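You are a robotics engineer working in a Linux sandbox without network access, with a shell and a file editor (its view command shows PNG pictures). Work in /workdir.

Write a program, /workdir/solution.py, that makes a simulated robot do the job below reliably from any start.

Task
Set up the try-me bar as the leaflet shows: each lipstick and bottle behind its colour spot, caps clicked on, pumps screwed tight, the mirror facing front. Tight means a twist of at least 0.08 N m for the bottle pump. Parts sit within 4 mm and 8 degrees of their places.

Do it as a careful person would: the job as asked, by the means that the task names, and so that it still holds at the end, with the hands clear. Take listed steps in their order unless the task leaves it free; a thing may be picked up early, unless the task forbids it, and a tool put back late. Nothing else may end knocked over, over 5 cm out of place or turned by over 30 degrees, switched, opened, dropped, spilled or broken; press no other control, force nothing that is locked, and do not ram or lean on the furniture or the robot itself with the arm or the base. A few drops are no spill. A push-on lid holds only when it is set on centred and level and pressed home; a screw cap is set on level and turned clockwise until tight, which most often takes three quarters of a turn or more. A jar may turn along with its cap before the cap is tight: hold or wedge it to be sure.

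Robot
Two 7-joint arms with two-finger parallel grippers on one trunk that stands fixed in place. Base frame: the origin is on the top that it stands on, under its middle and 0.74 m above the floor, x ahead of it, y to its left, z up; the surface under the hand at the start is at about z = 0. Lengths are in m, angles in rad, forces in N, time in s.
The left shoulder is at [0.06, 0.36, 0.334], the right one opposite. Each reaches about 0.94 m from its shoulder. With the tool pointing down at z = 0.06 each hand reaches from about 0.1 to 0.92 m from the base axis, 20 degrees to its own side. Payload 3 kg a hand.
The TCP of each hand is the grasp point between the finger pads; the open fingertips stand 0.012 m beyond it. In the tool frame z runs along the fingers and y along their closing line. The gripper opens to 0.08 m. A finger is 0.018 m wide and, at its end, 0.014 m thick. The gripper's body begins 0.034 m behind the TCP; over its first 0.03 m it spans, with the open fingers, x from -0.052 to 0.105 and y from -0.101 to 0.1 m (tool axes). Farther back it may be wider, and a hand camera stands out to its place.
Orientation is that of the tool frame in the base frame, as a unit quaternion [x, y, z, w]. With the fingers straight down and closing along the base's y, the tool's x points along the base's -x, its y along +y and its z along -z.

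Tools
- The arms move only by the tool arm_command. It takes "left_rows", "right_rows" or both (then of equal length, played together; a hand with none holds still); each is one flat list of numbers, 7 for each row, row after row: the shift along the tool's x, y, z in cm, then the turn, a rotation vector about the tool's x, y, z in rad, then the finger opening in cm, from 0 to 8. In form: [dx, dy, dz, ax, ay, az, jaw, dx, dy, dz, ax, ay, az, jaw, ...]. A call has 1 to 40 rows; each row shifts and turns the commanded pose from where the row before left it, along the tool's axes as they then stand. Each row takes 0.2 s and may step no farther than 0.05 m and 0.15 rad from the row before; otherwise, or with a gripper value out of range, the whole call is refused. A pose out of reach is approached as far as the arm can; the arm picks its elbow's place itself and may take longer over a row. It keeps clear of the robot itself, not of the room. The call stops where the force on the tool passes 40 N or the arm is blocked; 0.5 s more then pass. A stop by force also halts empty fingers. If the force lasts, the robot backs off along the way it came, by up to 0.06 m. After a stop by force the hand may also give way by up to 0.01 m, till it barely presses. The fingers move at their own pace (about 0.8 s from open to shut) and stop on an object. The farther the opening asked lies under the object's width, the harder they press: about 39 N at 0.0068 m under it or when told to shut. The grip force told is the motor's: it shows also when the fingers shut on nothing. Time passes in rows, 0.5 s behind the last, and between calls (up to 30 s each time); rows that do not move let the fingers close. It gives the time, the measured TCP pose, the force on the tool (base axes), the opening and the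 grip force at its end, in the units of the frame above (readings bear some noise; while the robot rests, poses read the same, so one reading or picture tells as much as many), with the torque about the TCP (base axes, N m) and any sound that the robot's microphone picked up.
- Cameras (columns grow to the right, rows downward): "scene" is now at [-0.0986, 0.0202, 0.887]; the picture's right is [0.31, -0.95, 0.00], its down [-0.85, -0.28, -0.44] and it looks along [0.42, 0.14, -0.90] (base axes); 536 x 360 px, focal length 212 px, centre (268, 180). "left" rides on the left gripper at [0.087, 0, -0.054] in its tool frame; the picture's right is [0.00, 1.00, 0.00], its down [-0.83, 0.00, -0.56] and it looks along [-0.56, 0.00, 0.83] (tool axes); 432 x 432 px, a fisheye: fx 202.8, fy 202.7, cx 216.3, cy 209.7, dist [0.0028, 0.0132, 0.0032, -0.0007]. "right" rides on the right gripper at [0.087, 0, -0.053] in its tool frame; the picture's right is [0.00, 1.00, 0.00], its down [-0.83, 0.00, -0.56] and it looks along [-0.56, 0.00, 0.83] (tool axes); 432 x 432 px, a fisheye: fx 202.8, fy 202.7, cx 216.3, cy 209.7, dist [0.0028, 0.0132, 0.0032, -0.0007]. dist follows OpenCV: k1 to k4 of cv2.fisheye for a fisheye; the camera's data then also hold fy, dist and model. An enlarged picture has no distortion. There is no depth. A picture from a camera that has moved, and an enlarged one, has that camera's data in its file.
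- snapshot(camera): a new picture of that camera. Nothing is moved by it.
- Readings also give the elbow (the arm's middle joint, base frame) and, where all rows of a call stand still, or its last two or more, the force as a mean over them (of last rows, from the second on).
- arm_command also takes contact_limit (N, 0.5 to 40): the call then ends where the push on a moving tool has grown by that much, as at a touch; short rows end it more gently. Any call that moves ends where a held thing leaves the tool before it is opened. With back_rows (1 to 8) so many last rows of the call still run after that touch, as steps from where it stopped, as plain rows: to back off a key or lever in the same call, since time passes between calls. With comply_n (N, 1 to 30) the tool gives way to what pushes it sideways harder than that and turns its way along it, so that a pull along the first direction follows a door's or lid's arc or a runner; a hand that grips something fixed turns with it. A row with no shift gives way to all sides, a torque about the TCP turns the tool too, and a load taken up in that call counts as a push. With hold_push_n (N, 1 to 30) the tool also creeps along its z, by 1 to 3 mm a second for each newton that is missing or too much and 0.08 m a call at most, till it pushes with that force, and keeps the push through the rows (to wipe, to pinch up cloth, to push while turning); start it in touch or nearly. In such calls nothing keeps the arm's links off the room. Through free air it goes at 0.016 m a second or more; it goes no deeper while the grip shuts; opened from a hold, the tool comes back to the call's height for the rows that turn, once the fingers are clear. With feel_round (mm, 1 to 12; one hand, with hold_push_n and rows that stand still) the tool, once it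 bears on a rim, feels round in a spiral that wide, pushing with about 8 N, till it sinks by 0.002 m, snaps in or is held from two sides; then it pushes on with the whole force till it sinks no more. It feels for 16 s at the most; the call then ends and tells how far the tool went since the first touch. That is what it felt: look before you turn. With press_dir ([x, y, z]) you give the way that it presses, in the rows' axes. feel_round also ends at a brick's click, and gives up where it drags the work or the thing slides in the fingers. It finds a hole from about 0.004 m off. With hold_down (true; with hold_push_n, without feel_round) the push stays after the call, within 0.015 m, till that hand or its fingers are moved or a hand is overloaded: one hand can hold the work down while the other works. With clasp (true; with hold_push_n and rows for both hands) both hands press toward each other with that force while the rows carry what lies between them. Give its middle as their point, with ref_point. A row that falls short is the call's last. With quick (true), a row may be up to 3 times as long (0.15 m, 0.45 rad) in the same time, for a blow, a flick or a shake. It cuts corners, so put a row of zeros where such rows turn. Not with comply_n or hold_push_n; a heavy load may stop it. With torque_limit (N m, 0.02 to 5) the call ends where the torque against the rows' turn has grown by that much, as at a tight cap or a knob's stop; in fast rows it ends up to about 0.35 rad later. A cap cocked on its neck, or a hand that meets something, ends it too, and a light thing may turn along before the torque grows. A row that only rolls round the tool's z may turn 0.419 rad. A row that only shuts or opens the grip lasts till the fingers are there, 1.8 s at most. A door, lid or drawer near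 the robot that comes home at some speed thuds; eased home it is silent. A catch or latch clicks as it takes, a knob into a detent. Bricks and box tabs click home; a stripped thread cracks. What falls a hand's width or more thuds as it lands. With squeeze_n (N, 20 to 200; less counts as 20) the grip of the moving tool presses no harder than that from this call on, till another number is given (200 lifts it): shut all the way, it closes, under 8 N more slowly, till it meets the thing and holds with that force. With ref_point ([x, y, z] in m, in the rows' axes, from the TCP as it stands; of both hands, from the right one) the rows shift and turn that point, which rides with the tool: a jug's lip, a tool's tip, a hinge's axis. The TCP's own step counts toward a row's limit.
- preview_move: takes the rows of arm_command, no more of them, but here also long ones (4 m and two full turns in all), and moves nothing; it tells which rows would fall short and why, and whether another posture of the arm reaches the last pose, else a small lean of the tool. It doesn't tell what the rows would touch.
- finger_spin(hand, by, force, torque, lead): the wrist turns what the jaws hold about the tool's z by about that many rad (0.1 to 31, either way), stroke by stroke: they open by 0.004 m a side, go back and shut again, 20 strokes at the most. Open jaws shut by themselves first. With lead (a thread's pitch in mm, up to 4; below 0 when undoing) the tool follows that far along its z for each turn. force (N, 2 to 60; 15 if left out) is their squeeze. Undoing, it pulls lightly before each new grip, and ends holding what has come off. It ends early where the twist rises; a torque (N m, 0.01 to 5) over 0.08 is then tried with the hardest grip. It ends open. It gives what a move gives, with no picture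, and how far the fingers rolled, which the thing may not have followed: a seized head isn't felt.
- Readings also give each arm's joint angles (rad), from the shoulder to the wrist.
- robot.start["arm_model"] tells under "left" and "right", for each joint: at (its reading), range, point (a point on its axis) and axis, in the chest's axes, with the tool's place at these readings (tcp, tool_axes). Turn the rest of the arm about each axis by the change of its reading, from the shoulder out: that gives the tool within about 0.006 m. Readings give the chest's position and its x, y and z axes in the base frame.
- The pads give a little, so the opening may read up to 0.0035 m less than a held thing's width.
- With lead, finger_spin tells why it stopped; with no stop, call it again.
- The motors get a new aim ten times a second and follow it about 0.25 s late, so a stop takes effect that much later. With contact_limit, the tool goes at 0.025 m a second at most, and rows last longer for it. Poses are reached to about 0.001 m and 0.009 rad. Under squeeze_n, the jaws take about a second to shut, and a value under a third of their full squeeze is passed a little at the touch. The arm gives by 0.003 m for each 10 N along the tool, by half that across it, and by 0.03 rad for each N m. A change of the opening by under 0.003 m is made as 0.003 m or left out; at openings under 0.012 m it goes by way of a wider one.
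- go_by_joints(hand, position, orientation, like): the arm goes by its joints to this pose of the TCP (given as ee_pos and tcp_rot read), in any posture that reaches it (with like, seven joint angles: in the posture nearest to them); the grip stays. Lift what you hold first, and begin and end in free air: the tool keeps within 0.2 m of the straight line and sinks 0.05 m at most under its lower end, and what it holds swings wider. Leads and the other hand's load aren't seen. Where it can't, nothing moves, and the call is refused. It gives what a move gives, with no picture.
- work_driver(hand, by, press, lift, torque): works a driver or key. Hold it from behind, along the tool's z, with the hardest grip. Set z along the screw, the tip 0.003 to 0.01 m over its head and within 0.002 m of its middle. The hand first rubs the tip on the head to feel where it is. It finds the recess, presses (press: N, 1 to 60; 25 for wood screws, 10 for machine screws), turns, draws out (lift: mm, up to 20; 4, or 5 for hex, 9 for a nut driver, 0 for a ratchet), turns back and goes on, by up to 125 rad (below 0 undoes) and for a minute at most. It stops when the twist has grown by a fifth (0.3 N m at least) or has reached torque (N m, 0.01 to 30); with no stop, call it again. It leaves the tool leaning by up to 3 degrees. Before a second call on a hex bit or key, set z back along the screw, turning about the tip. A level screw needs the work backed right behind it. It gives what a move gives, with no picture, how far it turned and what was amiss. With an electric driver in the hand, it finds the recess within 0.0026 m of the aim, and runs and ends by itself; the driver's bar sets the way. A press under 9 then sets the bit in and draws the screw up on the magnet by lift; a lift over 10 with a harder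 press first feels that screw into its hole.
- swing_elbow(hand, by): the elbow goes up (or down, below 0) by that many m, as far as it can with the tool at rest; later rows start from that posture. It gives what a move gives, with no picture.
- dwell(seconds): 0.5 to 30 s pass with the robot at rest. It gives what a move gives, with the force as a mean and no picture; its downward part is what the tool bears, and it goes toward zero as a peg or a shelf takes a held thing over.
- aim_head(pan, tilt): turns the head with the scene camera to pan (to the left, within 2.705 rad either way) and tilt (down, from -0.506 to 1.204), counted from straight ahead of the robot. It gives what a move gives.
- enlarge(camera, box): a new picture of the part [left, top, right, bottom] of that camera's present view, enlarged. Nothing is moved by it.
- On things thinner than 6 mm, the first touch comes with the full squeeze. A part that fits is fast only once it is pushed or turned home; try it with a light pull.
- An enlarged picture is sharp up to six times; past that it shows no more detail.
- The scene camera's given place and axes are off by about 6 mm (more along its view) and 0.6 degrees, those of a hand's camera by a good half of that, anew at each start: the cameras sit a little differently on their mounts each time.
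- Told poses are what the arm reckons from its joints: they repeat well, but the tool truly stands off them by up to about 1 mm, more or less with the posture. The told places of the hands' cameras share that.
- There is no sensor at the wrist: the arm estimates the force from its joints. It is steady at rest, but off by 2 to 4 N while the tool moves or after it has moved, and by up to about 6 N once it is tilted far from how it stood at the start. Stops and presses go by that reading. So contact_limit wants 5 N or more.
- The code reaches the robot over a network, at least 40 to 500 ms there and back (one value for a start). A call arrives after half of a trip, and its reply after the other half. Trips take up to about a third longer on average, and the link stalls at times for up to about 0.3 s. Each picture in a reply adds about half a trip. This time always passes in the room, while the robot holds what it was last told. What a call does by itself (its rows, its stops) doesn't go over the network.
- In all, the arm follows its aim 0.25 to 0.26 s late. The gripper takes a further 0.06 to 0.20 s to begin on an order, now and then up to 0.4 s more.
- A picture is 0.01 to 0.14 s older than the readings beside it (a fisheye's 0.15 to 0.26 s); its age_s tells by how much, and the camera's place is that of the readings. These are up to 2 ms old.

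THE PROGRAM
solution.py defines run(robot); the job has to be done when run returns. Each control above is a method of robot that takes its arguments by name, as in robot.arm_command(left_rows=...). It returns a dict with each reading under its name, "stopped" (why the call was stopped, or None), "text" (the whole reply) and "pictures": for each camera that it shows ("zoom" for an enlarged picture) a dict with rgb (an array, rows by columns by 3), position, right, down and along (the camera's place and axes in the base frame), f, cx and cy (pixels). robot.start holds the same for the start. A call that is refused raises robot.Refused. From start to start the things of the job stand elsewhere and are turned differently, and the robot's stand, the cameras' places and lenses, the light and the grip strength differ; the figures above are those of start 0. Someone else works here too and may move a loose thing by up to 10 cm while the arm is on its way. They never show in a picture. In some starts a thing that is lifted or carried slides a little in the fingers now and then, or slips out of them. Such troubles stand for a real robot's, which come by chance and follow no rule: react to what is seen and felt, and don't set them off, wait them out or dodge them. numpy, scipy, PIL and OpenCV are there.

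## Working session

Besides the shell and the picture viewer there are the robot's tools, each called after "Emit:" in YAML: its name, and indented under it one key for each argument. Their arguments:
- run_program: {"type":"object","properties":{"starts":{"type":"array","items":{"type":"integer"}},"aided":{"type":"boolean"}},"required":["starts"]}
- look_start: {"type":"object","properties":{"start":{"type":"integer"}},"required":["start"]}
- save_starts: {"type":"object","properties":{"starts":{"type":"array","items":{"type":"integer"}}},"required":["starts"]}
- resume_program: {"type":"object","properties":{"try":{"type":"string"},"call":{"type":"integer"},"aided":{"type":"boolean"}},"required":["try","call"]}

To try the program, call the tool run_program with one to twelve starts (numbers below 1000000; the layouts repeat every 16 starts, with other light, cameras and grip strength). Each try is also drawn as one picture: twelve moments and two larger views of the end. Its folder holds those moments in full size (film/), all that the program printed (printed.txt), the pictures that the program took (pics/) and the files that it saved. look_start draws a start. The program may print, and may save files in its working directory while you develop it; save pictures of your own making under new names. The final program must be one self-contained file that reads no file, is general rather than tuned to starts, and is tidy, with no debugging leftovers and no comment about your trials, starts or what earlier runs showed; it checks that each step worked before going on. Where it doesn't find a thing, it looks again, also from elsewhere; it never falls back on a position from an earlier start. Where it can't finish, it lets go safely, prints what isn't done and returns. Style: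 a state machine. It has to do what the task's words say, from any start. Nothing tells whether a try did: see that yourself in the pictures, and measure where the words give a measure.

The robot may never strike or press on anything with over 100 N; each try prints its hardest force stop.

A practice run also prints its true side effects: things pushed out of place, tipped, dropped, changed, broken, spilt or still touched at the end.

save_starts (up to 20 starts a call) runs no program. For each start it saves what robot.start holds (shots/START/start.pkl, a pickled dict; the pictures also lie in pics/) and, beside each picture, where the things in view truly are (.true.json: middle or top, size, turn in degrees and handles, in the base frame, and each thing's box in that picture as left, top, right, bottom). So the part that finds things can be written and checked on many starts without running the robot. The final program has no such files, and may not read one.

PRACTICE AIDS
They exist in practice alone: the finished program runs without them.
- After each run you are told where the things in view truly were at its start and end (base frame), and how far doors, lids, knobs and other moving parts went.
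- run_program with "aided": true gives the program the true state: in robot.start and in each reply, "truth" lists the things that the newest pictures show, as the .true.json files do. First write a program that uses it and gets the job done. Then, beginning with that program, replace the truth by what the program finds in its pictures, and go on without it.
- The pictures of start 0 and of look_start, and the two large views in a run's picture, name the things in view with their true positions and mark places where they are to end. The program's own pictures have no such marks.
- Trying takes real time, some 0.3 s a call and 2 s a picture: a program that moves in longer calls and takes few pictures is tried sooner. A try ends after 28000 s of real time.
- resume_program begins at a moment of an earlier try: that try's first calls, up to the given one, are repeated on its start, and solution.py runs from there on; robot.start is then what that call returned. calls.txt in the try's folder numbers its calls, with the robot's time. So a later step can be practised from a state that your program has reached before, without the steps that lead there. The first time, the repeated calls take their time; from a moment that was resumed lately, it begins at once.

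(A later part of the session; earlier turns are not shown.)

```bash
cd /workdir; cat src/p5_find.py
```

```text
# ---------------------------------------------------------------- finding things

CELL = 5 * MM
TABLE_TOP = np.dstack(np.meshgrid(np.arange(0.06, 0.72, CELL), np.arange(-0.58, 0.62, CELL), 0.0))
ROOM = TABLE_TOP[:, :, None] + np.outer(np.arange(12, 130, 15), (0, 0, MM))
NEARBY = np.array(list(itertools.product(np.arange(-4, 5) * 2.5 * MM, repeat=3)))
ALIKE_AGAIN, ALIKE, ALIKE_FALLEN, ALIKE_PERHAPS, ALIKE_STILL = 0.52, 0.42, 0.36, 0.28, 0.12


def peaks(response, apart, floor, most):
    """The rows and the columns of the highest local maxima."""
    rows, columns = np.nonzero((response >= cv2.dilate(response, disc(apart))) & (response > floor))
    order = np.argsort(-response[rows, columns])[:most]
    return rows[order], columns[order]


def find_bar(view):
    """The bar's pose, from its pattern of bright spots on black, or None."""
    cell, low, high = 2 * MM, TABLE_TOP[0, 0], TABLE_TOP[-1, -1]
    grid = np.dstack(np.meshgrid(np.arange(low[0], high[0], cell), np.arange(low[1], high[1], cell), BAR_TOP * MM))
    plan = sample(view.tone, view.project(grid)).max(-1)
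    spotty = (cv2.erode(plan, disc(3)) - cv2.dilate(plan, disc(8) - np.pad(disc(7), 1))).clip(0)
    near_spot = np.minimum(cv2.dilate(spotty, disc(2)), 0.3)
    best, most = None, 1.3
    for a, b in itertools.permutations(grid[peaks(blurred(spotty, 1.5), 5, 0.02, 40)][:, :2], 2):
        if abs(norm(b - a) - norm(SPOT_PLACES[3] - SPOT_PLACES[0])) < 10 * MM:
            T = upright(*(a + b) / 2, yaw=np.arctan2(*(b - a)[::-1])) @ upright(y=-SPOT_PLACES[0, 1])
            score = sample(near_spot, (apply(T, SPOT_PLACES) - low)[:, :2] / cell).sum()
            if score > most:
                best, most = T, score
    return None if best is None else fit_resting([view], BAR.shape, best, 4 * MM)


def find_leaflet(view):
    guesses = [upright(0.5, 0, 0, yaw * DEG) @ LEAFLET.stance for yaw in range(-114, -65, 2)]
    T = search_edges([view], LEAFLET.shape, guesses, spread_over(0.3, 6 * MM, (0.6, 0, 0)), 3 * MM)
    return fit_edges([view], LEAFLET.shape, T, reaches=(6, 4, 2))


def find_wall(view, leaflet):
    """The pose of the wall, from its foot line; if that does not show, it may be right behind the leaflet."""
    nearest, view = upright(LEAFLET.shape.around(leaflet, 0)[:, 0].max()), view.behind([(LEAFLET.shape, leaflet)])
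    T = search_edges([view], WALL, [nearest], np.outer(np.arange(-5, 100), (2 * MM, 0, 0)), 2 * MM)
    T = fit_edges([view], WALL, T, (1, 0, 0, 0, 0, 1), (4, 3))
    return T @ upright(-6 * MM) if outline_share([view], WALL, T) > 0.5 else nearest


def spots_seen(view, bar, reach):
    """The bar's spots that the view shows clearly: the place of each on the bar, and its pixel."""
    bar = fit_resting([view], BAR.shape, bar, 2 * reach)
    for spot in (Shape([spot], period=0) for spot in SPOTS):
        T = fit_resting([view], spot, bar, reach)
        if outline_share([view], spot, T) > 0.55:
            yield spot.middle, view.project(apply(T, spot.middle))


def calibrate(camera, views, bar, doubt):
    """Mends the camera, and its views, from the bar's spots. Returns the bar's pose, which may be off by doubt."""
    def bar_at(x):
        return bar @ upright(x[6], x[7], 0, x[8])

    def misses(x):
        for view in views:
            view.camera = view.told @ pose(x[:3], x[3:6])
        return np.concatenate([x[:3] / (6 * MM), x[3:6] / (0.6 * DEG), x[6:] / doubt,
                               *((view.project(apply(bar_at(x), spot)) - pixel) * view.pixel(apply(bar, spot)) / (0.3 * MM)
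                                 for view, spot, pixel in sights)])

    best = np.zeros(9)
    for reach in (15 * MM, 6 * MM, 3 * MM):
        sights = [(view, *sight) for view in views for sight in spots_seen(view, bar_at(best), reach)]
        best = least_squares(misses, best, x_scale=MM, loss="soft_l1", f_scale=reach / MM).x
        met = (norm(misses(best)[9:].reshape(-1, 2)) < 3).sum()
    if met < 3.5 * len(views):
        raise Setback(f"the {camera.name} camera does not show the bar well enough")
    colours = np.concatenate([view.rgb[::4, ::4].reshape(-1, 3) for view in views])
    camera.mend = pose(best[:3], best[3:6])
    camera.white[:] = np.median(colours[colours.sum(1) > np.median(colours.sum(1))], 0)
    return bar_at(best)


def spot_order(views, bar, kinds, spots):
    """The kinds in the order of the spots that have their colours."""
    spots = apply(bar, spots)
    matches = [sum(kind.paint.matches(view, spots) * view.shows(spots) for view in views) for kind in kinds]
    return [kinds[k] for k in linear_sum_assignment(np.log(np.transpose(matches) + 1e-9), maximize=True)[1]]


def painted_places(views, kind):
    """The places on the table over which the views agree that this kind's paint shows."""
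    levels, paint, most = np.linspace(*kind.painted, 4) * MM + kind.stance[2, 3], kind.paint, 40
    found, count = np.zeros((2, *TABLE_TOP.shape[:2]))
    for view, level in itertools.product(views, levels):
        framed = view.frames(TABLE_TOP + (0, 0, level))
        found[framed] += paint.matches(view, TABLE_TOP[framed] + (0, 0, level))
        count += framed
    return TABLE_TOP[peaks(blurred(found / (count + len(levels) / 2), 1), 5, 0.06, most)]


def likeness(views, kind, T):
    """How well the views bear out that a thing of this kind has about the pose T, from 0 to 1."""
    share = np.mean([outline_share([view], kind.shape, fit_edges([view], kind.shape, T, reaches=(2, 1)))
                     for view in views])
    if kind.paint is None:
        return share
    axis = apply(T, np.outer(np.linspace(*kind.painted, 12), (0, 0, MM)))
    faces = [axis + 0.35 * kind.width * unit(np.cross(np.cross(T[:3, 2], view.eye - axis), T[:3, 2])) for view in views]
    return share * np.sqrt(0.1 + 1.8 * np.mean([kind.paint.matches(*pair) for pair in zip(views, faces)]))


def right_way_round(views, T, before, bias=1.0):
    """Of the four poses in which the mirror fills the same room as in the pose T, the one that puts its glass
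    where the views show it; in doubt, the one that is turned least from the pose before."""
    def score(T):
        total = bias * np.sum(T[:3, :3] * before[:3, :3]) / 4
        for view in views:
            behind = unit(view.eye - (T @ middle)[:3, 3]) @ T[:3, 1]
            face = apply(T @ upright(y=np.copysign(MIRROR.width / 2, behind)), MIRROR_FACE)
            pink = (behind > 0) | (MIRROR_GLASS.distance(MIRROR_FACE) > 5 * MM)
            total += behind ** 2 * view.shows(face) * (2 * pink - 1) @ (MIRROR.badge.matches(view, face) - 0.5)
        return total

    middle = pose(MIRROR.shape.middle)
    return max([T, *(T @ middle @ pose(turn=np.pi * axis) @ inverse(middle) for axis in np.eye(3))], key=score)


def fit_held_edge_on(view, T):
    """The pose of the held mirror in a view in which only its corners tell where it is in its plane."""
    T = fit_edges([view], MIRROR.shape, T, (0, 1, 0, 0, 0, 0), (1.5, 1))
    shifts = spread_over(8 * MM, 0.5 * MM, T[:3, 0], T[:3, 2]) - (0, 0, 7.5 * MM)
    cornered = search_edges([view], MIRROR_CORNERS, [T], shifts, 0.5 * MM)
    slid = (T - cornered)[2, 3]
    T = fit_edges([view], MIRROR.shape, raised(cornered, slid * (slid < 2 * MM)), (0, 1, 0, 1, 0, 1), FINE)
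    return fit_edges([view], MIRROR_FOOT, T, (1, 0, 0, 0, 0, 0), (2.5, 1))


@functools.lru_cache
def attitudes(kind):
    """The ways in which a fallen thing may be turned, as poses that put its first badged point at the origin."""
    rolls = np.arange(0, max(kind.shape.period - DEG, DEG), (15 if kind is MIRROR else 30) * DEG)
    leans = np.arange(0, 136 if kind in BOTTLES else 181, 15) * DEG
    return [upright(yaw=yaw) @ pose(turn=(lean, 0, 0)) @ upright(yaw=roll) @ pose(-kind.badged[0])
            for lean, roll in itertools.product(leans, rolls)
            for yaw in np.linspace(0, 2 * np.pi, max(round(28 * np.sin(lean)), 1), endpoint=False)]


def fallen_guesses(views, kind, room, votes, lead):
    """The likeliest poses of a thing whose badge shows near the lead, going by the votes over the room."""
    shape, cell = kind.shape, room[1, 0, 0, 0] - room[0, 0, 0, 0]
    stride = round(norm(shape.high - shape.low) / (25 * cell))
    votes = ndimage.maximum_filter(votes, 3 if stride > 1 else 1)
    near = norm(room - lead) < max(np.ptp(kind.badged, axis=0)) + 25 * MM
    near &= ndimage.maximum_filter(votes, 9) > 0.5 * votes[near].max()
    anchors = room[::stride, ::stride, ::stride][near[::stride, ::stride, ::stride]]
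    shares, guesses = [], []
    for T in attitudes(kind):
        cells = np.int32((apply(T, kind.badged) + anchors[:, None] - room[0, 0, 0]) / cell + 0.5)
        foot = anchors[:, 2] + apply(T, shape.skin(6 * MM))[:, 2].min()
        share = votes[tuple(cells.clip(0, np.array(votes.shape) - 1).T)].mean(0)
        shares.append(share * (foot > -stride * cell) * (foot < 62 * MM))
    least = 0.7 * np.max(shares, initial=0)
    for T, share in zip(attitudes(kind), shares):
        best = [k for k in np.argsort(-share)[:400] if share[k] > least]
        if best:
            scores = edge_scores(views, shape, pose(anchors[best[0]]) @ T, anchors[best] - anchors[best[0]],
                                 max(stride * cell / 2, 1.2 * MM)) * np.sqrt(share[best])
            guesses.append((scores.max(), pose(anchors[best][scores.argmax()]) @ T))
    return [T for _, T in sorted(guesses, key=lambda guess: -guess[0])[:16]]


def settled(shape, T):
    """The pose T, made level if it nearly is, and put down on the table, the rest or the bar if it is near one."""
    steepest = max(np.concatenate([T[:3, :3].T, -T[:3, :3].T]), key=lambda axis: axis[2])
    if steepest[2] > np.cos(4 * DEG):
        middle = pose(apply(T, shape.middle))
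        T = middle @ pose(turn=np.cross(steepest, (0, 0, 1))) @ inverse(middle) @ T
    foot = apply(T, shape.skin(2 * MM))[:, 2].min()
    levels = 0, MIRROR.stance[2, 3] * shape.wobbles(T), REST.shape.high[2], BAR.shape.high[2]
    rise = min((level - foot for level in levels), key=abs)
    return raised(T, rise) if abs(rise) < 5 * MM else T


def fit_fallen(views, kind, T, before):
    """Fits a thing that had the pose before, and may now lie any way. Returns its likeness and its pose."""
    def share(T):
        return np.mean([outline_share([view], shape, T) for view in views])

    shape = kind.shape
    T = search_edges(views, shape, [T], NEARBY, 1.5 * MM)
    for k, reach in enumerate(np.geomspace(norm(shape.high - shape.low) / (16 * MM), 0.6, 8)):
        T = fit_edges(views, shape, T, (1, 1, 1, 1, 1, shape.period > 0), [reach], T @ pose(shape.middle))
        if kind is MIRROR and k % 3 == 1:
            T = right_way_round(views, T, before)
    if shape.period == 0:
        T = T @ upright(yaw=np.arctan2(T[2, 1], T[2, 0]))
    level = fit_edges(views, shape, settled(shape, T), reaches=(4, 2.5, *FINE) if kind is MIRROR else FINE)
    if share(level) > share(T) - 0.05 or np.abs(apply(level - T, shape.corners)[:, 2]).max() < 2.5 * MM:
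        T = level
    badge = np.mean([kind.badge.matches(view, apply(T, kind.badged)) for view in views])
    alike = share(T) * np.sqrt(min(1.5 * badge, 0.7 + 0.4 * badge))
    if lean_of(T) < 4 * DEG:
        alike = max(alike, likeness(views, kind, T) * ALIKE_FALLEN / ALIKE_AGAIN)
    return alike * (apply(T, shape.skin(2 * MM))[:, 2].min() > -4 * MM), T


@dataclass(eq=False)
class Thing:
    """A thing on the table. While it is lost or in a hand, its pose is None and trace is its last pose.

    moves counts how often it was moved aside, misses how often it was sought in vain.
    """
    kind: Kind
    pose: np.ndarray = None
    trace: np.ndarray = None
    moves: int = 0
    misses: int = 0

    def lose(self):
        if self.pose is not None:
            self.pose, self.trace = None, self.pose

    @property
    def fallen(self):
        erect = lean_of(self.pose) < (10 if self.kind.shape.slotted else 7) * DEG
        return not erect or abs(self.pose[2, 3] - self.kind.stance[2, 3]) > 5 * MM


class Table:
    """What is known to be where, and the room that other, unknown things take up."""

    def __init__(self):
        self.things = [Thing(kind) for kind in (BAR, LEAFLET, *BOTTLES[::-1], *LIPSTICKS, HOLDER, PUMP, PUMP,
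                                                MIRROR, REST, POT, CAP, CAP, CAP, CAP)]
        self.bar, self.leaflet = self.things[:2]
        self.cluttered, self.clutter = None, np.zeros((0, 3))

    def known(self, kind):
        return [thing for thing in self.things if thing.kind is kind and thing.pose is not None]

    def lost(self, kind):
        return [thing for thing in self.things if thing.kind is kind and thing.pose is None]

    def screens(self, *but):
        return [(thing.kind.shape, thing.pose) for thing in self.things if thing.pose is not None and thing not in but]

    def fits(self, thing, T):
        """Whether the other things leave room for this thing's middle in the pose T."""
        shape = thing.kind.shape
        core = apply(T, shape.solids[0].middle)
        return all(other.distance(apply(inverse(at), core)) > 0.6 * shape.solids[0].half.min()
                   for other, at in self.screens(thing)) or thing.kind in (MIRROR, REST)

    def showing(self, views, thing, T):
        """The sharpest few views that would show most of the thing in the pose T."""
        shape = thing.kind.shape.solids[0]
        body = apply(T, corners_of(shape.middle - 0.7 * shape.half, shape.middle + 0.9 * shape.half))
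        views = [view.behind(self.screens(thing)) for view in views
                 if view.frames(body).all() and view.pixel(body[0]) < 1.7 * MM]
        views = sorted((view for view in views if view.shows(body).sum() >= 4), key=lambda view: view.pixel(body[0]))
        return views[:3]

    def measure(self, views, thing, T, reach, turns=(0,)):
        """Looks for the thing near the pose T. Returns its likeness (None if hidden) and its pose."""
        views = self.showing(views, thing, T)
        if not views:
            return None, T
        T = fit_resting(views, thing.kind.shape, T, reach, turns)
        seen = right_way_round(views, T, T) if thing.kind is MIRROR else T
        if seen[2, 2] < 0 and thing.trace is not None:
            return 0, T
        if seen[:3, 1] @ T[:3, 1] < 0:
            T = fit_resting(views, MIRROR.shape, upright(*T[:2, 3], 0, yaw_of(T) + np.pi) @ MIRROR.stance, 10 * MM)
        return likeness(views, thing.kind, T), T

    def share_seen(self, views, thing, T):
        """How much of the thing's outline the sharpest few views show near the pose T, the right way round."""
        shape = thing.kind.shape
        views = [view.behind(self.screens(thing)) for view in views if view.frames(apply(T, shape.corners)).mean() > 0.7]
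        views = sorted((view for view in views if len(view.outline(shape, T)[0]) > 25), key=lambda view: view.pixel(T[:3, 3]))
        if views and thing.kind is MIRROR:
            leaning = fit_resting(views[:3], shape, T, MM)
            if right_way_round(views, leaning, T, bias=2.5) is not leaning:
                return 0
        return np.mean([outline_share([view], shape, fit_resting([view], shape, T, MM)) for view in views[:3]] or 0)

    def strange_room(self, views):
        """For each place and level, the share of the views that show something unknown there."""
        votes = np.zeros((*ROOM.shape[:-1], 2))
        for view in views:
            framed = view.frames(ROOM)
            votes[framed] += sample(view.behind(self.screens()).strange(), view.project(ROOM[framed]))
        return votes[..., 1] / (votes[..., 0] + 0.15)

    def guesses(self, views, thing):
        """Poses near which a lost thing may stand, likeliest first, each with a reach and turns to search."""
        kind, turns = thing.kind, np.arange(0, thing.kind.shape.period + DEG, 8 * DEG)
        if kind.paint is None and thing.trace is not None:
            yield thing.trace, 0.11, turns
        if kind is PUMP:
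            for holder, seat in itertools.product(self.known(HOLDER), PUMP_SEATS):
                yield holder.pose @ upright(seat) @ kind.stance, 5 * MM, turns
        elif kind is HOLDER:
            for place in painted_places(views, PUMP):
                yield pose(place), 44 * MM, turns
        elif kind is MIRROR:
            for place in painted_places(views, kind):
                T = pose(place) @ kind.stance
                near = [view for view in views if view.shows(apply(T, MIRROR_IN_REST.corners)).mean() > 0.6]
                yield fit_resting(near[:4], MIRROR_IN_REST, T, 48 * MM, np.arange(0, 360, 8) * DEG), 5 * MM, [0]
        elif kind is REST:
            for mirror in self.known(MIRROR):
                yield upright(*mirror.pose[:2, 3], 0, yaw_of(mirror.pose)), 5 * MM, [0]
        elif kind is CAP:
            filled = self.strange_room(views)[..., :3].mean(-1)
            for place in TABLE_TOP[peaks(blurred(filled, 1.4) - blurred(filled, 4), 4, 0.1, 40)]:
                yield pose(place), 14 * MM, turns
        else:
            for place in painted_places(views, kind):
                yield pose(place), 14 * MM, turns

    def search(self, views):
        """Looks all over the views for lost things that stand upright; a doubtful find is only a trace."""
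        for kind in dict.fromkeys(thing.kind for thing in self.things[2:] if thing.pose is None):
            lost = self.lost(kind)
            finds = (self.measure(views, lost[0], *guess) for guess in self.guesses(views, lost[0])
                     if self.fits(lost[0], guess[0]))
            finds = list(itertools.islice((find for find in finds if find[0] is not None), 2 + 3 * len(lost)))
            for alike, T in sorted(finds, key=lambda find: -find[0]):
                if lost and alike > ALIKE_PERHAPS and self.fits(lost[0], T):
                    thing = lost.pop()
                    thing.pose = T
                    if alike < (ALIKE if thing.trace is None or kind.badge is None else ALIKE_AGAIN):
                        thing.lose()

    def badge_votes(self, views, kind, points):
        """For each point, how well the views agree that this kind's badge shows there, on no known thing."""
        coloured = [*self.screens(self.bar, *self.known(REST), *self.known(HOLDER)), (Shape(SPOTS), self.bar.pose)]
        found, count = np.zeros((2, *points.shape[:-1]), np.float32)
        for view in views:
            framed = view.frames(points)
            unexplained = sample(view.behind(coloured).unexplained(), view.project(points[framed]))
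            found[framed] += unexplained * kind.badge.matches(view, points[framed])
            count[framed] += unexplained
        return (found - 0.5).clip(0) / (count + 0.5)

    def leads(self, views, thing):
        """The few points where a lost thing is likeliest to be."""
        room = TABLE_TOP[:, :, None] + on_axis(*range(4, 85, 6))
        votes = ndimage.gaussian_filter(self.badge_votes(views, thing.kind, room), 0.7)
        traces = [] if thing.trace is None else [apply(thing.trace, thing.kind.shape.middle)]
        for trace in traces:
            votes /= 1 + (norm((room - trace)[..., :2]) / 0.3) ** 2
        rows, columns = peaks(votes.max(-1), 10, 0.02, 3)
        return [*room[rows, columns, votes[rows, columns].argmax(-1)], *traces]

    def clear_share(self, thing, T):
        """The share of the thing's surface that would lie outside of the other things in the pose T."""
        skin = apply(T, thing.kind.shape.skin(6 * MM))
        return np.all([shape.distance(apply(inverse(at), skin)) > -3 * MM for shape, at in self.screens(thing)], 0).mean()

    def identify(self, views, thing, lead):
        """Takes the pose of a lost thing, whichever way it lies, from close views of the lead."""
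        kind, half = thing.kind, norm(thing.kind.shape.high - thing.kind.shape.low)
        cell = max(half / 42, 2 * MM)
        ticks = [np.arange(low, high, cell) for low, high in zip((*lead[:2] - half, 0), (*lead[:2] + half, 0.14))]
        room = np.stack(np.meshgrid(*ticks, indexing="ij"), -1)
        votes, views = self.badge_votes(views, kind, room), [view.behind(self.screens()) for view in views]
        before = np.eye(4) if thing.trace is None else thing.trace
        finds = [fit_fallen(views, kind, T, before) for T in fallen_guesses(views, kind, room, votes, lead)]
        alike, T = max(((alike * self.clear_share(thing, T), T) for alike, T in finds),
                       key=lambda find: find[0], default=(0, None))
        self.last = alike, T
        if alike > ALIKE_FALLEN:
            thing.pose = T

    def review(self, views, things, least):
        """Loses those of the things that the views should show, but show with less than this likeness."""
        for thing in things:
            showing = self.showing(views, thing, thing.pose)
            if showing and likeness(showing, thing.kind, thing.pose) < least:
                thing.lose()

    def review_bar(self, views):
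        """Finds the bar again if it has moved."""
        poses = itertools.chain([self.bar.pose], map(find_bar, views[::-1]))
        self.bar.pose = next((T for T in poses if T is not None and self.share_seen(views, self.bar, T) > 0.5), self.bar.pose)

    def map_clutter(self, views):
        """Notes the room that bulky unknown things take up, less what has become known since."""
        if self.cluttered is None:
            self.cluttered = np.minimum.accumulate(self.strange_room(views) > 0.6, -1)
        filled = ndimage.binary_opening(self.cluttered, np.ones((4, 4, 1)))
        for shape, T in self.screens():
            filled[filled] = shape.distance(apply(inverse(T), ROOM[filled])) > 25 * MM
        bulky = ndimage.binary_opening(filled, np.ones((7, 7, 1)))
        self.cluttered = ndimage.binary_propagation(bulky, mask=filled)
        self.clutter = ROOM[self.cluttered] + (0, 0, 15 * MM)
```

```bash
cd /workdir; cat src/p6_plan.py
```

```text
# ---------------------------------------------------------------- planning

TILTS = np.array([0, 12, -12, 24, 36, 48]) * DEG
SIDE_TILTS = np.outer((1, -1), (34, 42, 50, 58, 74, 90, 106, 122, 138)).ravel() * DEG
ACROSS = upright(yaw=np.pi / 2)
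JAW_SLACK, NEARLY_SHUT = 10 * MM, 1 * MM
LONGEST_ROLL, LONGEST_PUSH, RUN_UP = 20 * MM, 0.16, 3.5 * MM
STROKE = 1.0
STOP_COST, OUT_OF_REACH = 6, 60
WORK_AREA = Block(396, 1076, -100, 100, x=375, y=15)


@dataclass(eq=False)
class Place:
    """Where a thing belongs. seat is its pose in the bar's frame. Counted from there, it enters at the
    height entry, has to be well centred at the height rim, and rests at the height loose till it is
    fastened to the thing in the place on."""
    kind: Kind
    seat: np.ndarray
    entry: float
    rim: float
    loose: float = 0.0
    on: "Place" = None
    thing: Thing = None
    done: bool = False
    setbacks: int = 0

    @property
    def name(self):
        return f"{self.kind.name} of the {self.on.name}" if self.on else self.kind.name


ASIDE = Place(None, None, 10 * MM, 16 * MM)
IN_REST = Place(None, None, 18 * MM, 18 * MM)
ROLLED, PUSHED = Place(None, None, 0, 0), Place(None, None, 0, 0)


def leaflet_steps(views, bar):
    """The places of the bar, step by step in the leaflet's order."""
    def pocket(kind, x, y, floor):
        depth = (BAR_TOP - floor) * MM
        return Place(kind, upright(x * MM, y * MM, floor * MM), depth, depth)

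    bottles = [pocket(kind, x, 40, 10) for kind, x in zip(spot_order(views, bar, BOTTLES, SPOT_PLACES[4:]), BOTTLE_COLUMNS)]
    lipsticks = [pocket(kind, x, -28, 16)
                 for kind, x in zip(spot_order(views, bar, LIPSTICKS, SPOT_PLACES[:4]), LIPSTICK_COLUMNS)]
    pumps = [Place(PUMP, raised(bottle.seat, 62 * MM), 59 * MM, 11.3 * MM, 6 * MM, bottle) for bottle in bottles]
    caps = [Place(CAP, raised(lipstick.seat, 36 * MM), 35 * MM, 15 * MM, on=lipstick) for lipstick in lipsticks]
    return [bottles, pumps, [pocket(POT, 112, 40, 12)], [pocket(MIRROR, 36, 52, 10)], lipsticks, caps]


class Relief:
    """How high the given points stand over each place of the table, with wider and wider margins."""

    CELL, LOW, SIZE = 2 * MM, np.array([-0.1, -0.8]), np.array([500, 800])
    ASIDE = np.array([2, 4, 6, 10, 16, 24]) * MM
    ABOVE = np.array([1, 2, 3, 6, 12, 20]) * MM
    COSTS = np.array([np.inf, 12, 6, 3, 2, 1])

    def __init__(self, points):
        layers = [np.zeros(self.SIZE, np.float32)]
        np.maximum.at(layers[0], self.cells(points), np.float32(points[:, 2]))
        for more in np.diff(self.ASIDE, prepend=0):
            layers.append(cv2.dilate(layers[-1], disc(round(more / self.CELL))))
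        self.layers = np.dstack(layers[1:])

    def cells(self, points):
        return tuple(np.int32((points[:, :2] - self.LOW) / self.CELL).clip(0, self.SIZE - 1).T)

    def sunk(self, points):
        """For each margin aside, how far the points reach under the relief."""
        return (self.layers[self.cells(points)] - points[:, 2:]).max(0, initial=-1)

    def rise(self, points):
        """How far the points have to rise to be well clear."""
        return max(self.sunk(points)[-1], 45 * MM - points[:, 2].min()) + self.ABOVE[-1]

    def crowding(self, T, opening):
        """A cost for the hand in the pose T that grows as it nears things; infinite where it would touch."""
        skin = hand_shape(round(opening / MM)).skin(8 * MM)
        points, tips = apply(T, skin), skin[:, 2] > 0
        near = (self.sunk(points[tips]) > -MM) | (self.sunk(points[~tips]) > -self.ABOVE)
        return self.COSTS[near].sum()

    def free_spots(self):
        """Places within easy reach that have much free table round them, well apart from each other."""
        places = TABLE_TOP[WORK_AREA.distance(TABLE_TOP) < -20 * MM]
        room = self.CELL * ndimage.distance_transform_edt(self.layers[..., 0] == 0)[self.cells(places)]
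        while room.max() > 40 * MM:
            yield places[room.argmax()]
            room *= norm(places - places[room.argmax()]) > 0.13

    def blinds(self, T, point):
        """Whether something hides the point from the camera of a hand in the pose T."""
        return self.sunk(np.linspace((T @ CAMERA_MOUNT)[:3, 3], point, 30)[:-9])[0] > 0


def strain(arm, T):
    """A cost for the pose T, or for each of many, that grows towards the arm's limits; infinite beyond them."""
    distance, bearing, twist = arm.posture(T)
    lean, cant = np.arccos(-T[..., 2, 2].clip(-1, 1)), np.abs(T[..., 2, 1])
    outward = np.arcsin((T[..., 0, 2] * np.cos(bearing) + T[..., 1, 2] * np.sin(bearing)).clip(-1, 1))
    nearest = np.maximum(WRIST_NEAREST - WRIST_ASIDE * (1 - np.cos(outward)), 0.11 + 0.55 * outward)
    spare = np.min([distance - nearest, (WRIST_FARTHEST - distance) / 5, (WRIST_TWIST - np.abs(twist)) / 10], 0)
    across = (-arm.sign * bearing - 1 + 1.2 * (lean - 0.5).clip(0)).clip(0)
    cost = 1.5 * np.exp(-spare / 0.025) + (6 + 30 * (lean - 0.5).clip(0)) * across + 10 * np.maximum(lean - 0.85, cant)
    for D, doubt in arm.doubts:
        cost += doubt * np.exp(-(((T - D)[..., :3, :] / (0.6, 0.6, 0.6, 25 * MM)) ** 2).sum((-2, -1)))
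    beyond = (spare < 0) | (arm.wall_room(T) < 0) | (lean > 62 * DEG) | (cant > 0.45) | (cost > 0.7 * OUT_OF_REACH)
    return np.where(beyond, np.inf, cost)


def side_holds(kind):
    """The ways to hold a thing from the side: the tool's point and tilt, and a cost. The fingertips reach
    well past its axis, or only so far that they stay clear of what it lies on."""
    for (rank, height), tilt in itertools.product(enumerate(kind.waists), SIDE_TILTS):
        tips = 12 * MM * abs(np.sin(tilt)) + 9 * MM * abs(np.cos(tilt))
        for past in {min(kind.width / 2 - 1.5 * MM, tips), 8 * MM if kind is MIRROR else min(kind.width / 2 - 3 * MM, tips)}:
            yield ACROSS @ upright(np.sign(tilt) * (tips - past), z=height * MM), tilt, 16 + 2 * rank + 0.5 * abs(past / MM - 8)
        if kind is MIRROR:
            yield upright(np.sign(tilt) * 22 * MM, z=height * MM), tilt, 14 + 2 * rank


@functools.lru_cache
def holds(kind, fallen=False):
    """The ways to hold a thing of this kind: the tool's pose in the thing's frame, each with a cost."""
    ways = [(upright(z=height * MM), tilt, rank + 1.5 * rank ** 2 + 8 * abs(tilt))
            for rank, height in enumerate(kind.grips) for tilt in TILTS]
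    ways += [(ACROSS @ point, tilt, cost + 8) for point, tilt, cost in ways if kind is MIRROR]
    ways += side_holds(kind) if fallen else []
    hand, found = hand_shape(round(WIDE_OPEN / MM)), []
    for (point, tilt, cost), side in itertools.product(ways, (0, np.pi) if kind is MIRROR else (0,)):
        hold = upright(yaw=side) @ point @ DOWN @ pose(turn=(0, tilt, 0))
        if hand.distance(apply(inverse(hold), kind.shape.skin(2 * MM))).min() > 1.5 * MM:
            found.append((hold, cost + (tilt < 0)))
    return found


def span(kind, hold):
    """The width of the thing between the fingers."""
    return 2 * kind.shape.high[0] if kind is MIRROR and abs(hold[0, 1]) > 0.5 else kind.width


@functools.lru_cache
def spins(kind):
    """The turns about its own axis that make no difference to a thing of this kind."""
    step = 2 * np.pi if kind is MIRROR else kind.shape.period or 15 * DEG
    return np.array([upright(yaw=yaw) for yaw in np.arange(0, 2 * np.pi - DEG, step)])


@dataclass
class Plan:
    """How a thing gets to the pose goal of a place; hold is the tool's pose in the thing's frame.
    With no goal, the thing is fastened where it is."""
    cost: float
    arm: Arm
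    thing: Thing
    hold: np.ndarray
    place: Place
    goal: np.ndarray = None
    tries: int = 0

    @property
    def width(self):
        return span(self.thing.kind, self.hold)

    @property
    def opening(self):
        return NEARLY_SHUT if self.place in (ROLLED, PUSHED) else min(self.width + JAW_SLACK, WIDE_OPEN)


def lying_poses(thing, spot):
    """The poses in which a thing may be laid down on this spot, with the same side up as now."""
    shape, roll = thing.kind.shape, np.arctan2(*thing.pose[2, :2])
    lying = pose(turn=(np.pi / 2, 0, 0)) @ upright(yaw=roll - wrapped(roll, np.pi / 2)) @ pose(-shape.middle)
    lying = raised(lying, -shape.around(lying, 0)[:, 2].min())
    return [upright(*spot, yaw * DEG) @ lying for yaw in range(0, 360, 30)]


def rolling_touches(thing, way):
    """The tool's poses with the shut fingertips on top of a round thing, ready to roll it this way, with costs."""
    shape, hand = thing.kind.shape, hand_shape(round(NEARLY_SHUT / MM)).skin(4 * MM)
    own, tips = Relief(apply(thing.pose, shape.skin(1.5 * MM))), hand[hand[:, 2] > 0]
    for turn in spins(thing.kind) @ DOWN:
        ahead = (apply(turn, tips) @ way).max() - 15 * MM
        T = pose(apply(thing.pose, shape.solids[0].middle) + ahead * way) @ turn
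        yield raised(T, own.sunk(apply(T, tips))[0]), 8 * abs(np.prod(way @ turn[:3, :2]))


def pushing_touches(thing, way):
    """The tool's poses with the shut fingertips just behind a thing, ready to push it this way, with costs."""
    shape, hand = thing.kind.shape, hand_shape(round(NEARLY_SHUT / MM)).skin(4 * MM)
    middle, skin = apply(thing.pose, shape.solids[0].middle), apply(thing.pose, shape.skin(2 * MM))
    level = max(skin[:, 2].min(), 0) + (2 if thing.kind in (MIRROR, PUMP) else 4) * MM
    left, fingers = np.cross((0, 0, 1), way), hand[hand[:, 2] > -30 * MM]
    for yaw, tilt, aside in itertools.product(np.arange(0, 360, 15) * DEG, (0, 0.45, -0.45), (0, -0.8, 0.8)):
        half = (9 + 6 * abs(np.cos(yaw))) * MM
        T = upright(*middle + aside * half * left, np.arctan2(way[1], way[0]) + yaw) @ DOWN @ pose(turn=(0, tilt, 0))
        T = raised(T, level - apply(T, fingers)[:, 2].min())
        points, face = apply(T, fingers), skin[np.abs((skin - T[:3, 3]) @ left) < half + 8 * MM]
        ahead = (face @ way).min() - (points[points[:, 2] < skin[:, 2].max()] @ way).max() - RUN_UP
        yield pose(ahead * way) @ T, 8 * (abs(aside) + abs(tilt) + abs(np.sin(2 * yaw))) + 45 * MM / half


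def stroke(place, shift):
    """How the fingertips move to roll or to push a thing on by this shift."""
    return 1.5 * shift - (0, 0, MM) if place is ROLLED else shift + RUN_UP * unit(shift)


class Planner:
    """Plans what the arms can do with a thing, among the others that the relief shows."""

    def __init__(self, arms, relief, thing):
        self.arms, self.relief, self.thing = arms, relief, thing
        self.spins, self.holds, self.costs = spins(thing.kind), holds(thing.kind, thing.fallen), {}
        self.from_above = [abs(hold[2, 2]) < 0.3 for hold, _ in self.holds]

    def hand_costs(self, poses, opening):
        """The cost of having the hand in each of the poses, for each arm."""
        costs = np.array([strain(arm, poses) for arm in self.arms])
        for k in np.flatnonzero(costs.min(0) < np.inf):
            crowding = self.relief.crowding(poses[k], opening)
            costs[:, k] += crowding + 3 * (crowding < np.inf and self.relief.blinds(poses[k], poses[k, :3, 3] - (0, 0, 24 * MM)))
        for arm, k in np.argwhere((costs < np.inf) & (poses[:, 2, 2] > -0.99)):
            if self.relief.sunk(self.arms[arm].underside(poses[k]))[-1] > -5 * MM:
                costs[arm, k] = np.inf
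        return costs

    def grasp_costs(self, T):
        """The cost of having the open hand round the thing in the pose T, for each arm, hold and spin."""
        if T.tobytes() not in self.costs:
            self.costs[T.tobytes()] = np.stack(
                [awkward / 2 + self.hand_costs(T @ self.spins @ hold, span(self.thing.kind, hold) + JAW_SLACK)
                 for hold, awkward in self.holds], 1)
        return self.costs[T.tobytes()]

    def carries(self, *stages):
        """The plans to bring the thing on by way of one stop, a place and a pose, of each stage. Each plan is for
        the first move and bears the cost of all. At the last stop the camera is best kept in front."""
        taking, onward = self.grasp_costs(self.thing.pose), None
        if taking.min() == np.inf or not all(stages):
            return []
        for stage in stages[::-1]:
            giving = np.array([self.grasp_costs(raised(T, place.loose)) for place, T in stage])
            if onward is None:
                giving += [2 * (1 + (self.spins @ hold)[:, 1, 0]) for hold, _ in self.holds]
            else:
                giving += STOP_COST + (giving + onward).min((1, 2, 3), keepdims=True)
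            onward = giving.min((0, 3), keepdims=True)
        costs, plans = taking.min(-1) + giving.min(-1), []
        for stop, arm, way in np.argwhere(costs < np.inf):
            (place, goal), (hold, _) = stages[0][stop], self.holds[way]
            taken, given = self.spins[[taking[arm, way].argmin(), giving[stop, arm, way].argmin()]]
            plans.append(Plan(costs[stop, arm, way], self.arms[arm], self.thing, taken @ hold, place,
                              goal @ given @ inverse(taken)))
        return plans

    def beds(self, *more):
        """The stops at which the thing can be laid down: on the free spots of the table, and on these."""
        skin = self.thing.kind.shape.skin(6 * MM)
        return [(ASIDE, T) for spot in (*self.relief.free_spots(), *more) for T in lying_poses(self.thing, spot)
                if self.relief.sunk(apply(T, skin))[-2] < 2 * MM]

    def clear_runs(self, way):
        """The distances that the lying thing can go this way and then be taken from above, each after its cost."""
        shape, T, relief = self.thing.kind.shape, self.thing.pose, self.relief
        skin, under = apply(T, shape.skin(4 * MM)) + (0, 0, MM), apply(T, [shape.solids[0].middle])
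        under[0, 2] = skin[:, 2].min() - 5 * MM
        skin = skin[relief.layers[relief.cells(skin)][:, 2] < skin[:, 2]]
        for distance in np.arange(8 * MM, LONGEST_PUSH, 8 * MM):
            if not len(skin) or relief.sunk(skin + distance * way)[0] > 0 or relief.sunk(under + distance * way)[0] < 0:
                break
            if WORK_AREA.distance(under + distance * way) <= max(WORK_AREA.distance(under), 0):
                yield self.grasp_costs(pose(distance * way) @ T)[:, self.from_above].min() + distance / (8 * MM), distance

    def shifts(self):
        """The plans to bring a lying thing that the fingers cannot get round to free ground."""
        T = self.thing.pose
        if np.sin(lean_of(T)) < 0.5 or self.grasp_costs(T)[:, self.from_above].min() < np.inf:
            return
        for angle in range(0, 360, 30):
            way = apply(upright(yaw=angle * DEG), unit(T[:3, 2] * (1, 1, 0)))
            cost, distance = min(self.clear_runs(way), default=(np.inf, 0))
            place, touches = PUSHED, pushing_touches
            if angle % 90:
                cost, distance = 1.5 * cost + 10, min(distance, 2 * LONGEST_ROLL)
            elif angle % 180 and not self.thing.kind.shape.period:
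                place, touches, distance = ROLLED, rolling_touches, min(distance, LONGEST_ROLL)
            for touch, awkward in touches(self.thing, way) if cost < np.inf else ():
                track = np.linspace(touch, pose(stroke(place, distance * way)) @ touch, int(distance / (12 * MM)) + 2)
                costs = cost + awkward + self.hand_costs(track, NEARLY_SHUT).max(1)
                yield from (Plan(total, arm, self.thing, inverse(T) @ touch, place, pose(distance * way) @ T)
                            for arm, total in zip(self.arms, costs) if total < np.inf)

    def fastenings(self, place):
        """The plans to grip the thing, which sits loose in this place, with room for the strokes."""
        (hold, _), thing = self.holds[0], self.thing
        sweep = np.array([upright(yaw=-share * STROKE) @ hold for share in np.linspace(-0.2, 1.6, 7)])
        for spin in self.spins:
            costs = self.hand_costs(thing.pose @ spin @ sweep, place.kind.width + JAW_SLACK).mean(1)
            yield from (Plan(cost, arm, thing, spin @ hold, place) for arm, cost in zip(self.arms, costs) if cost < np.inf)
```

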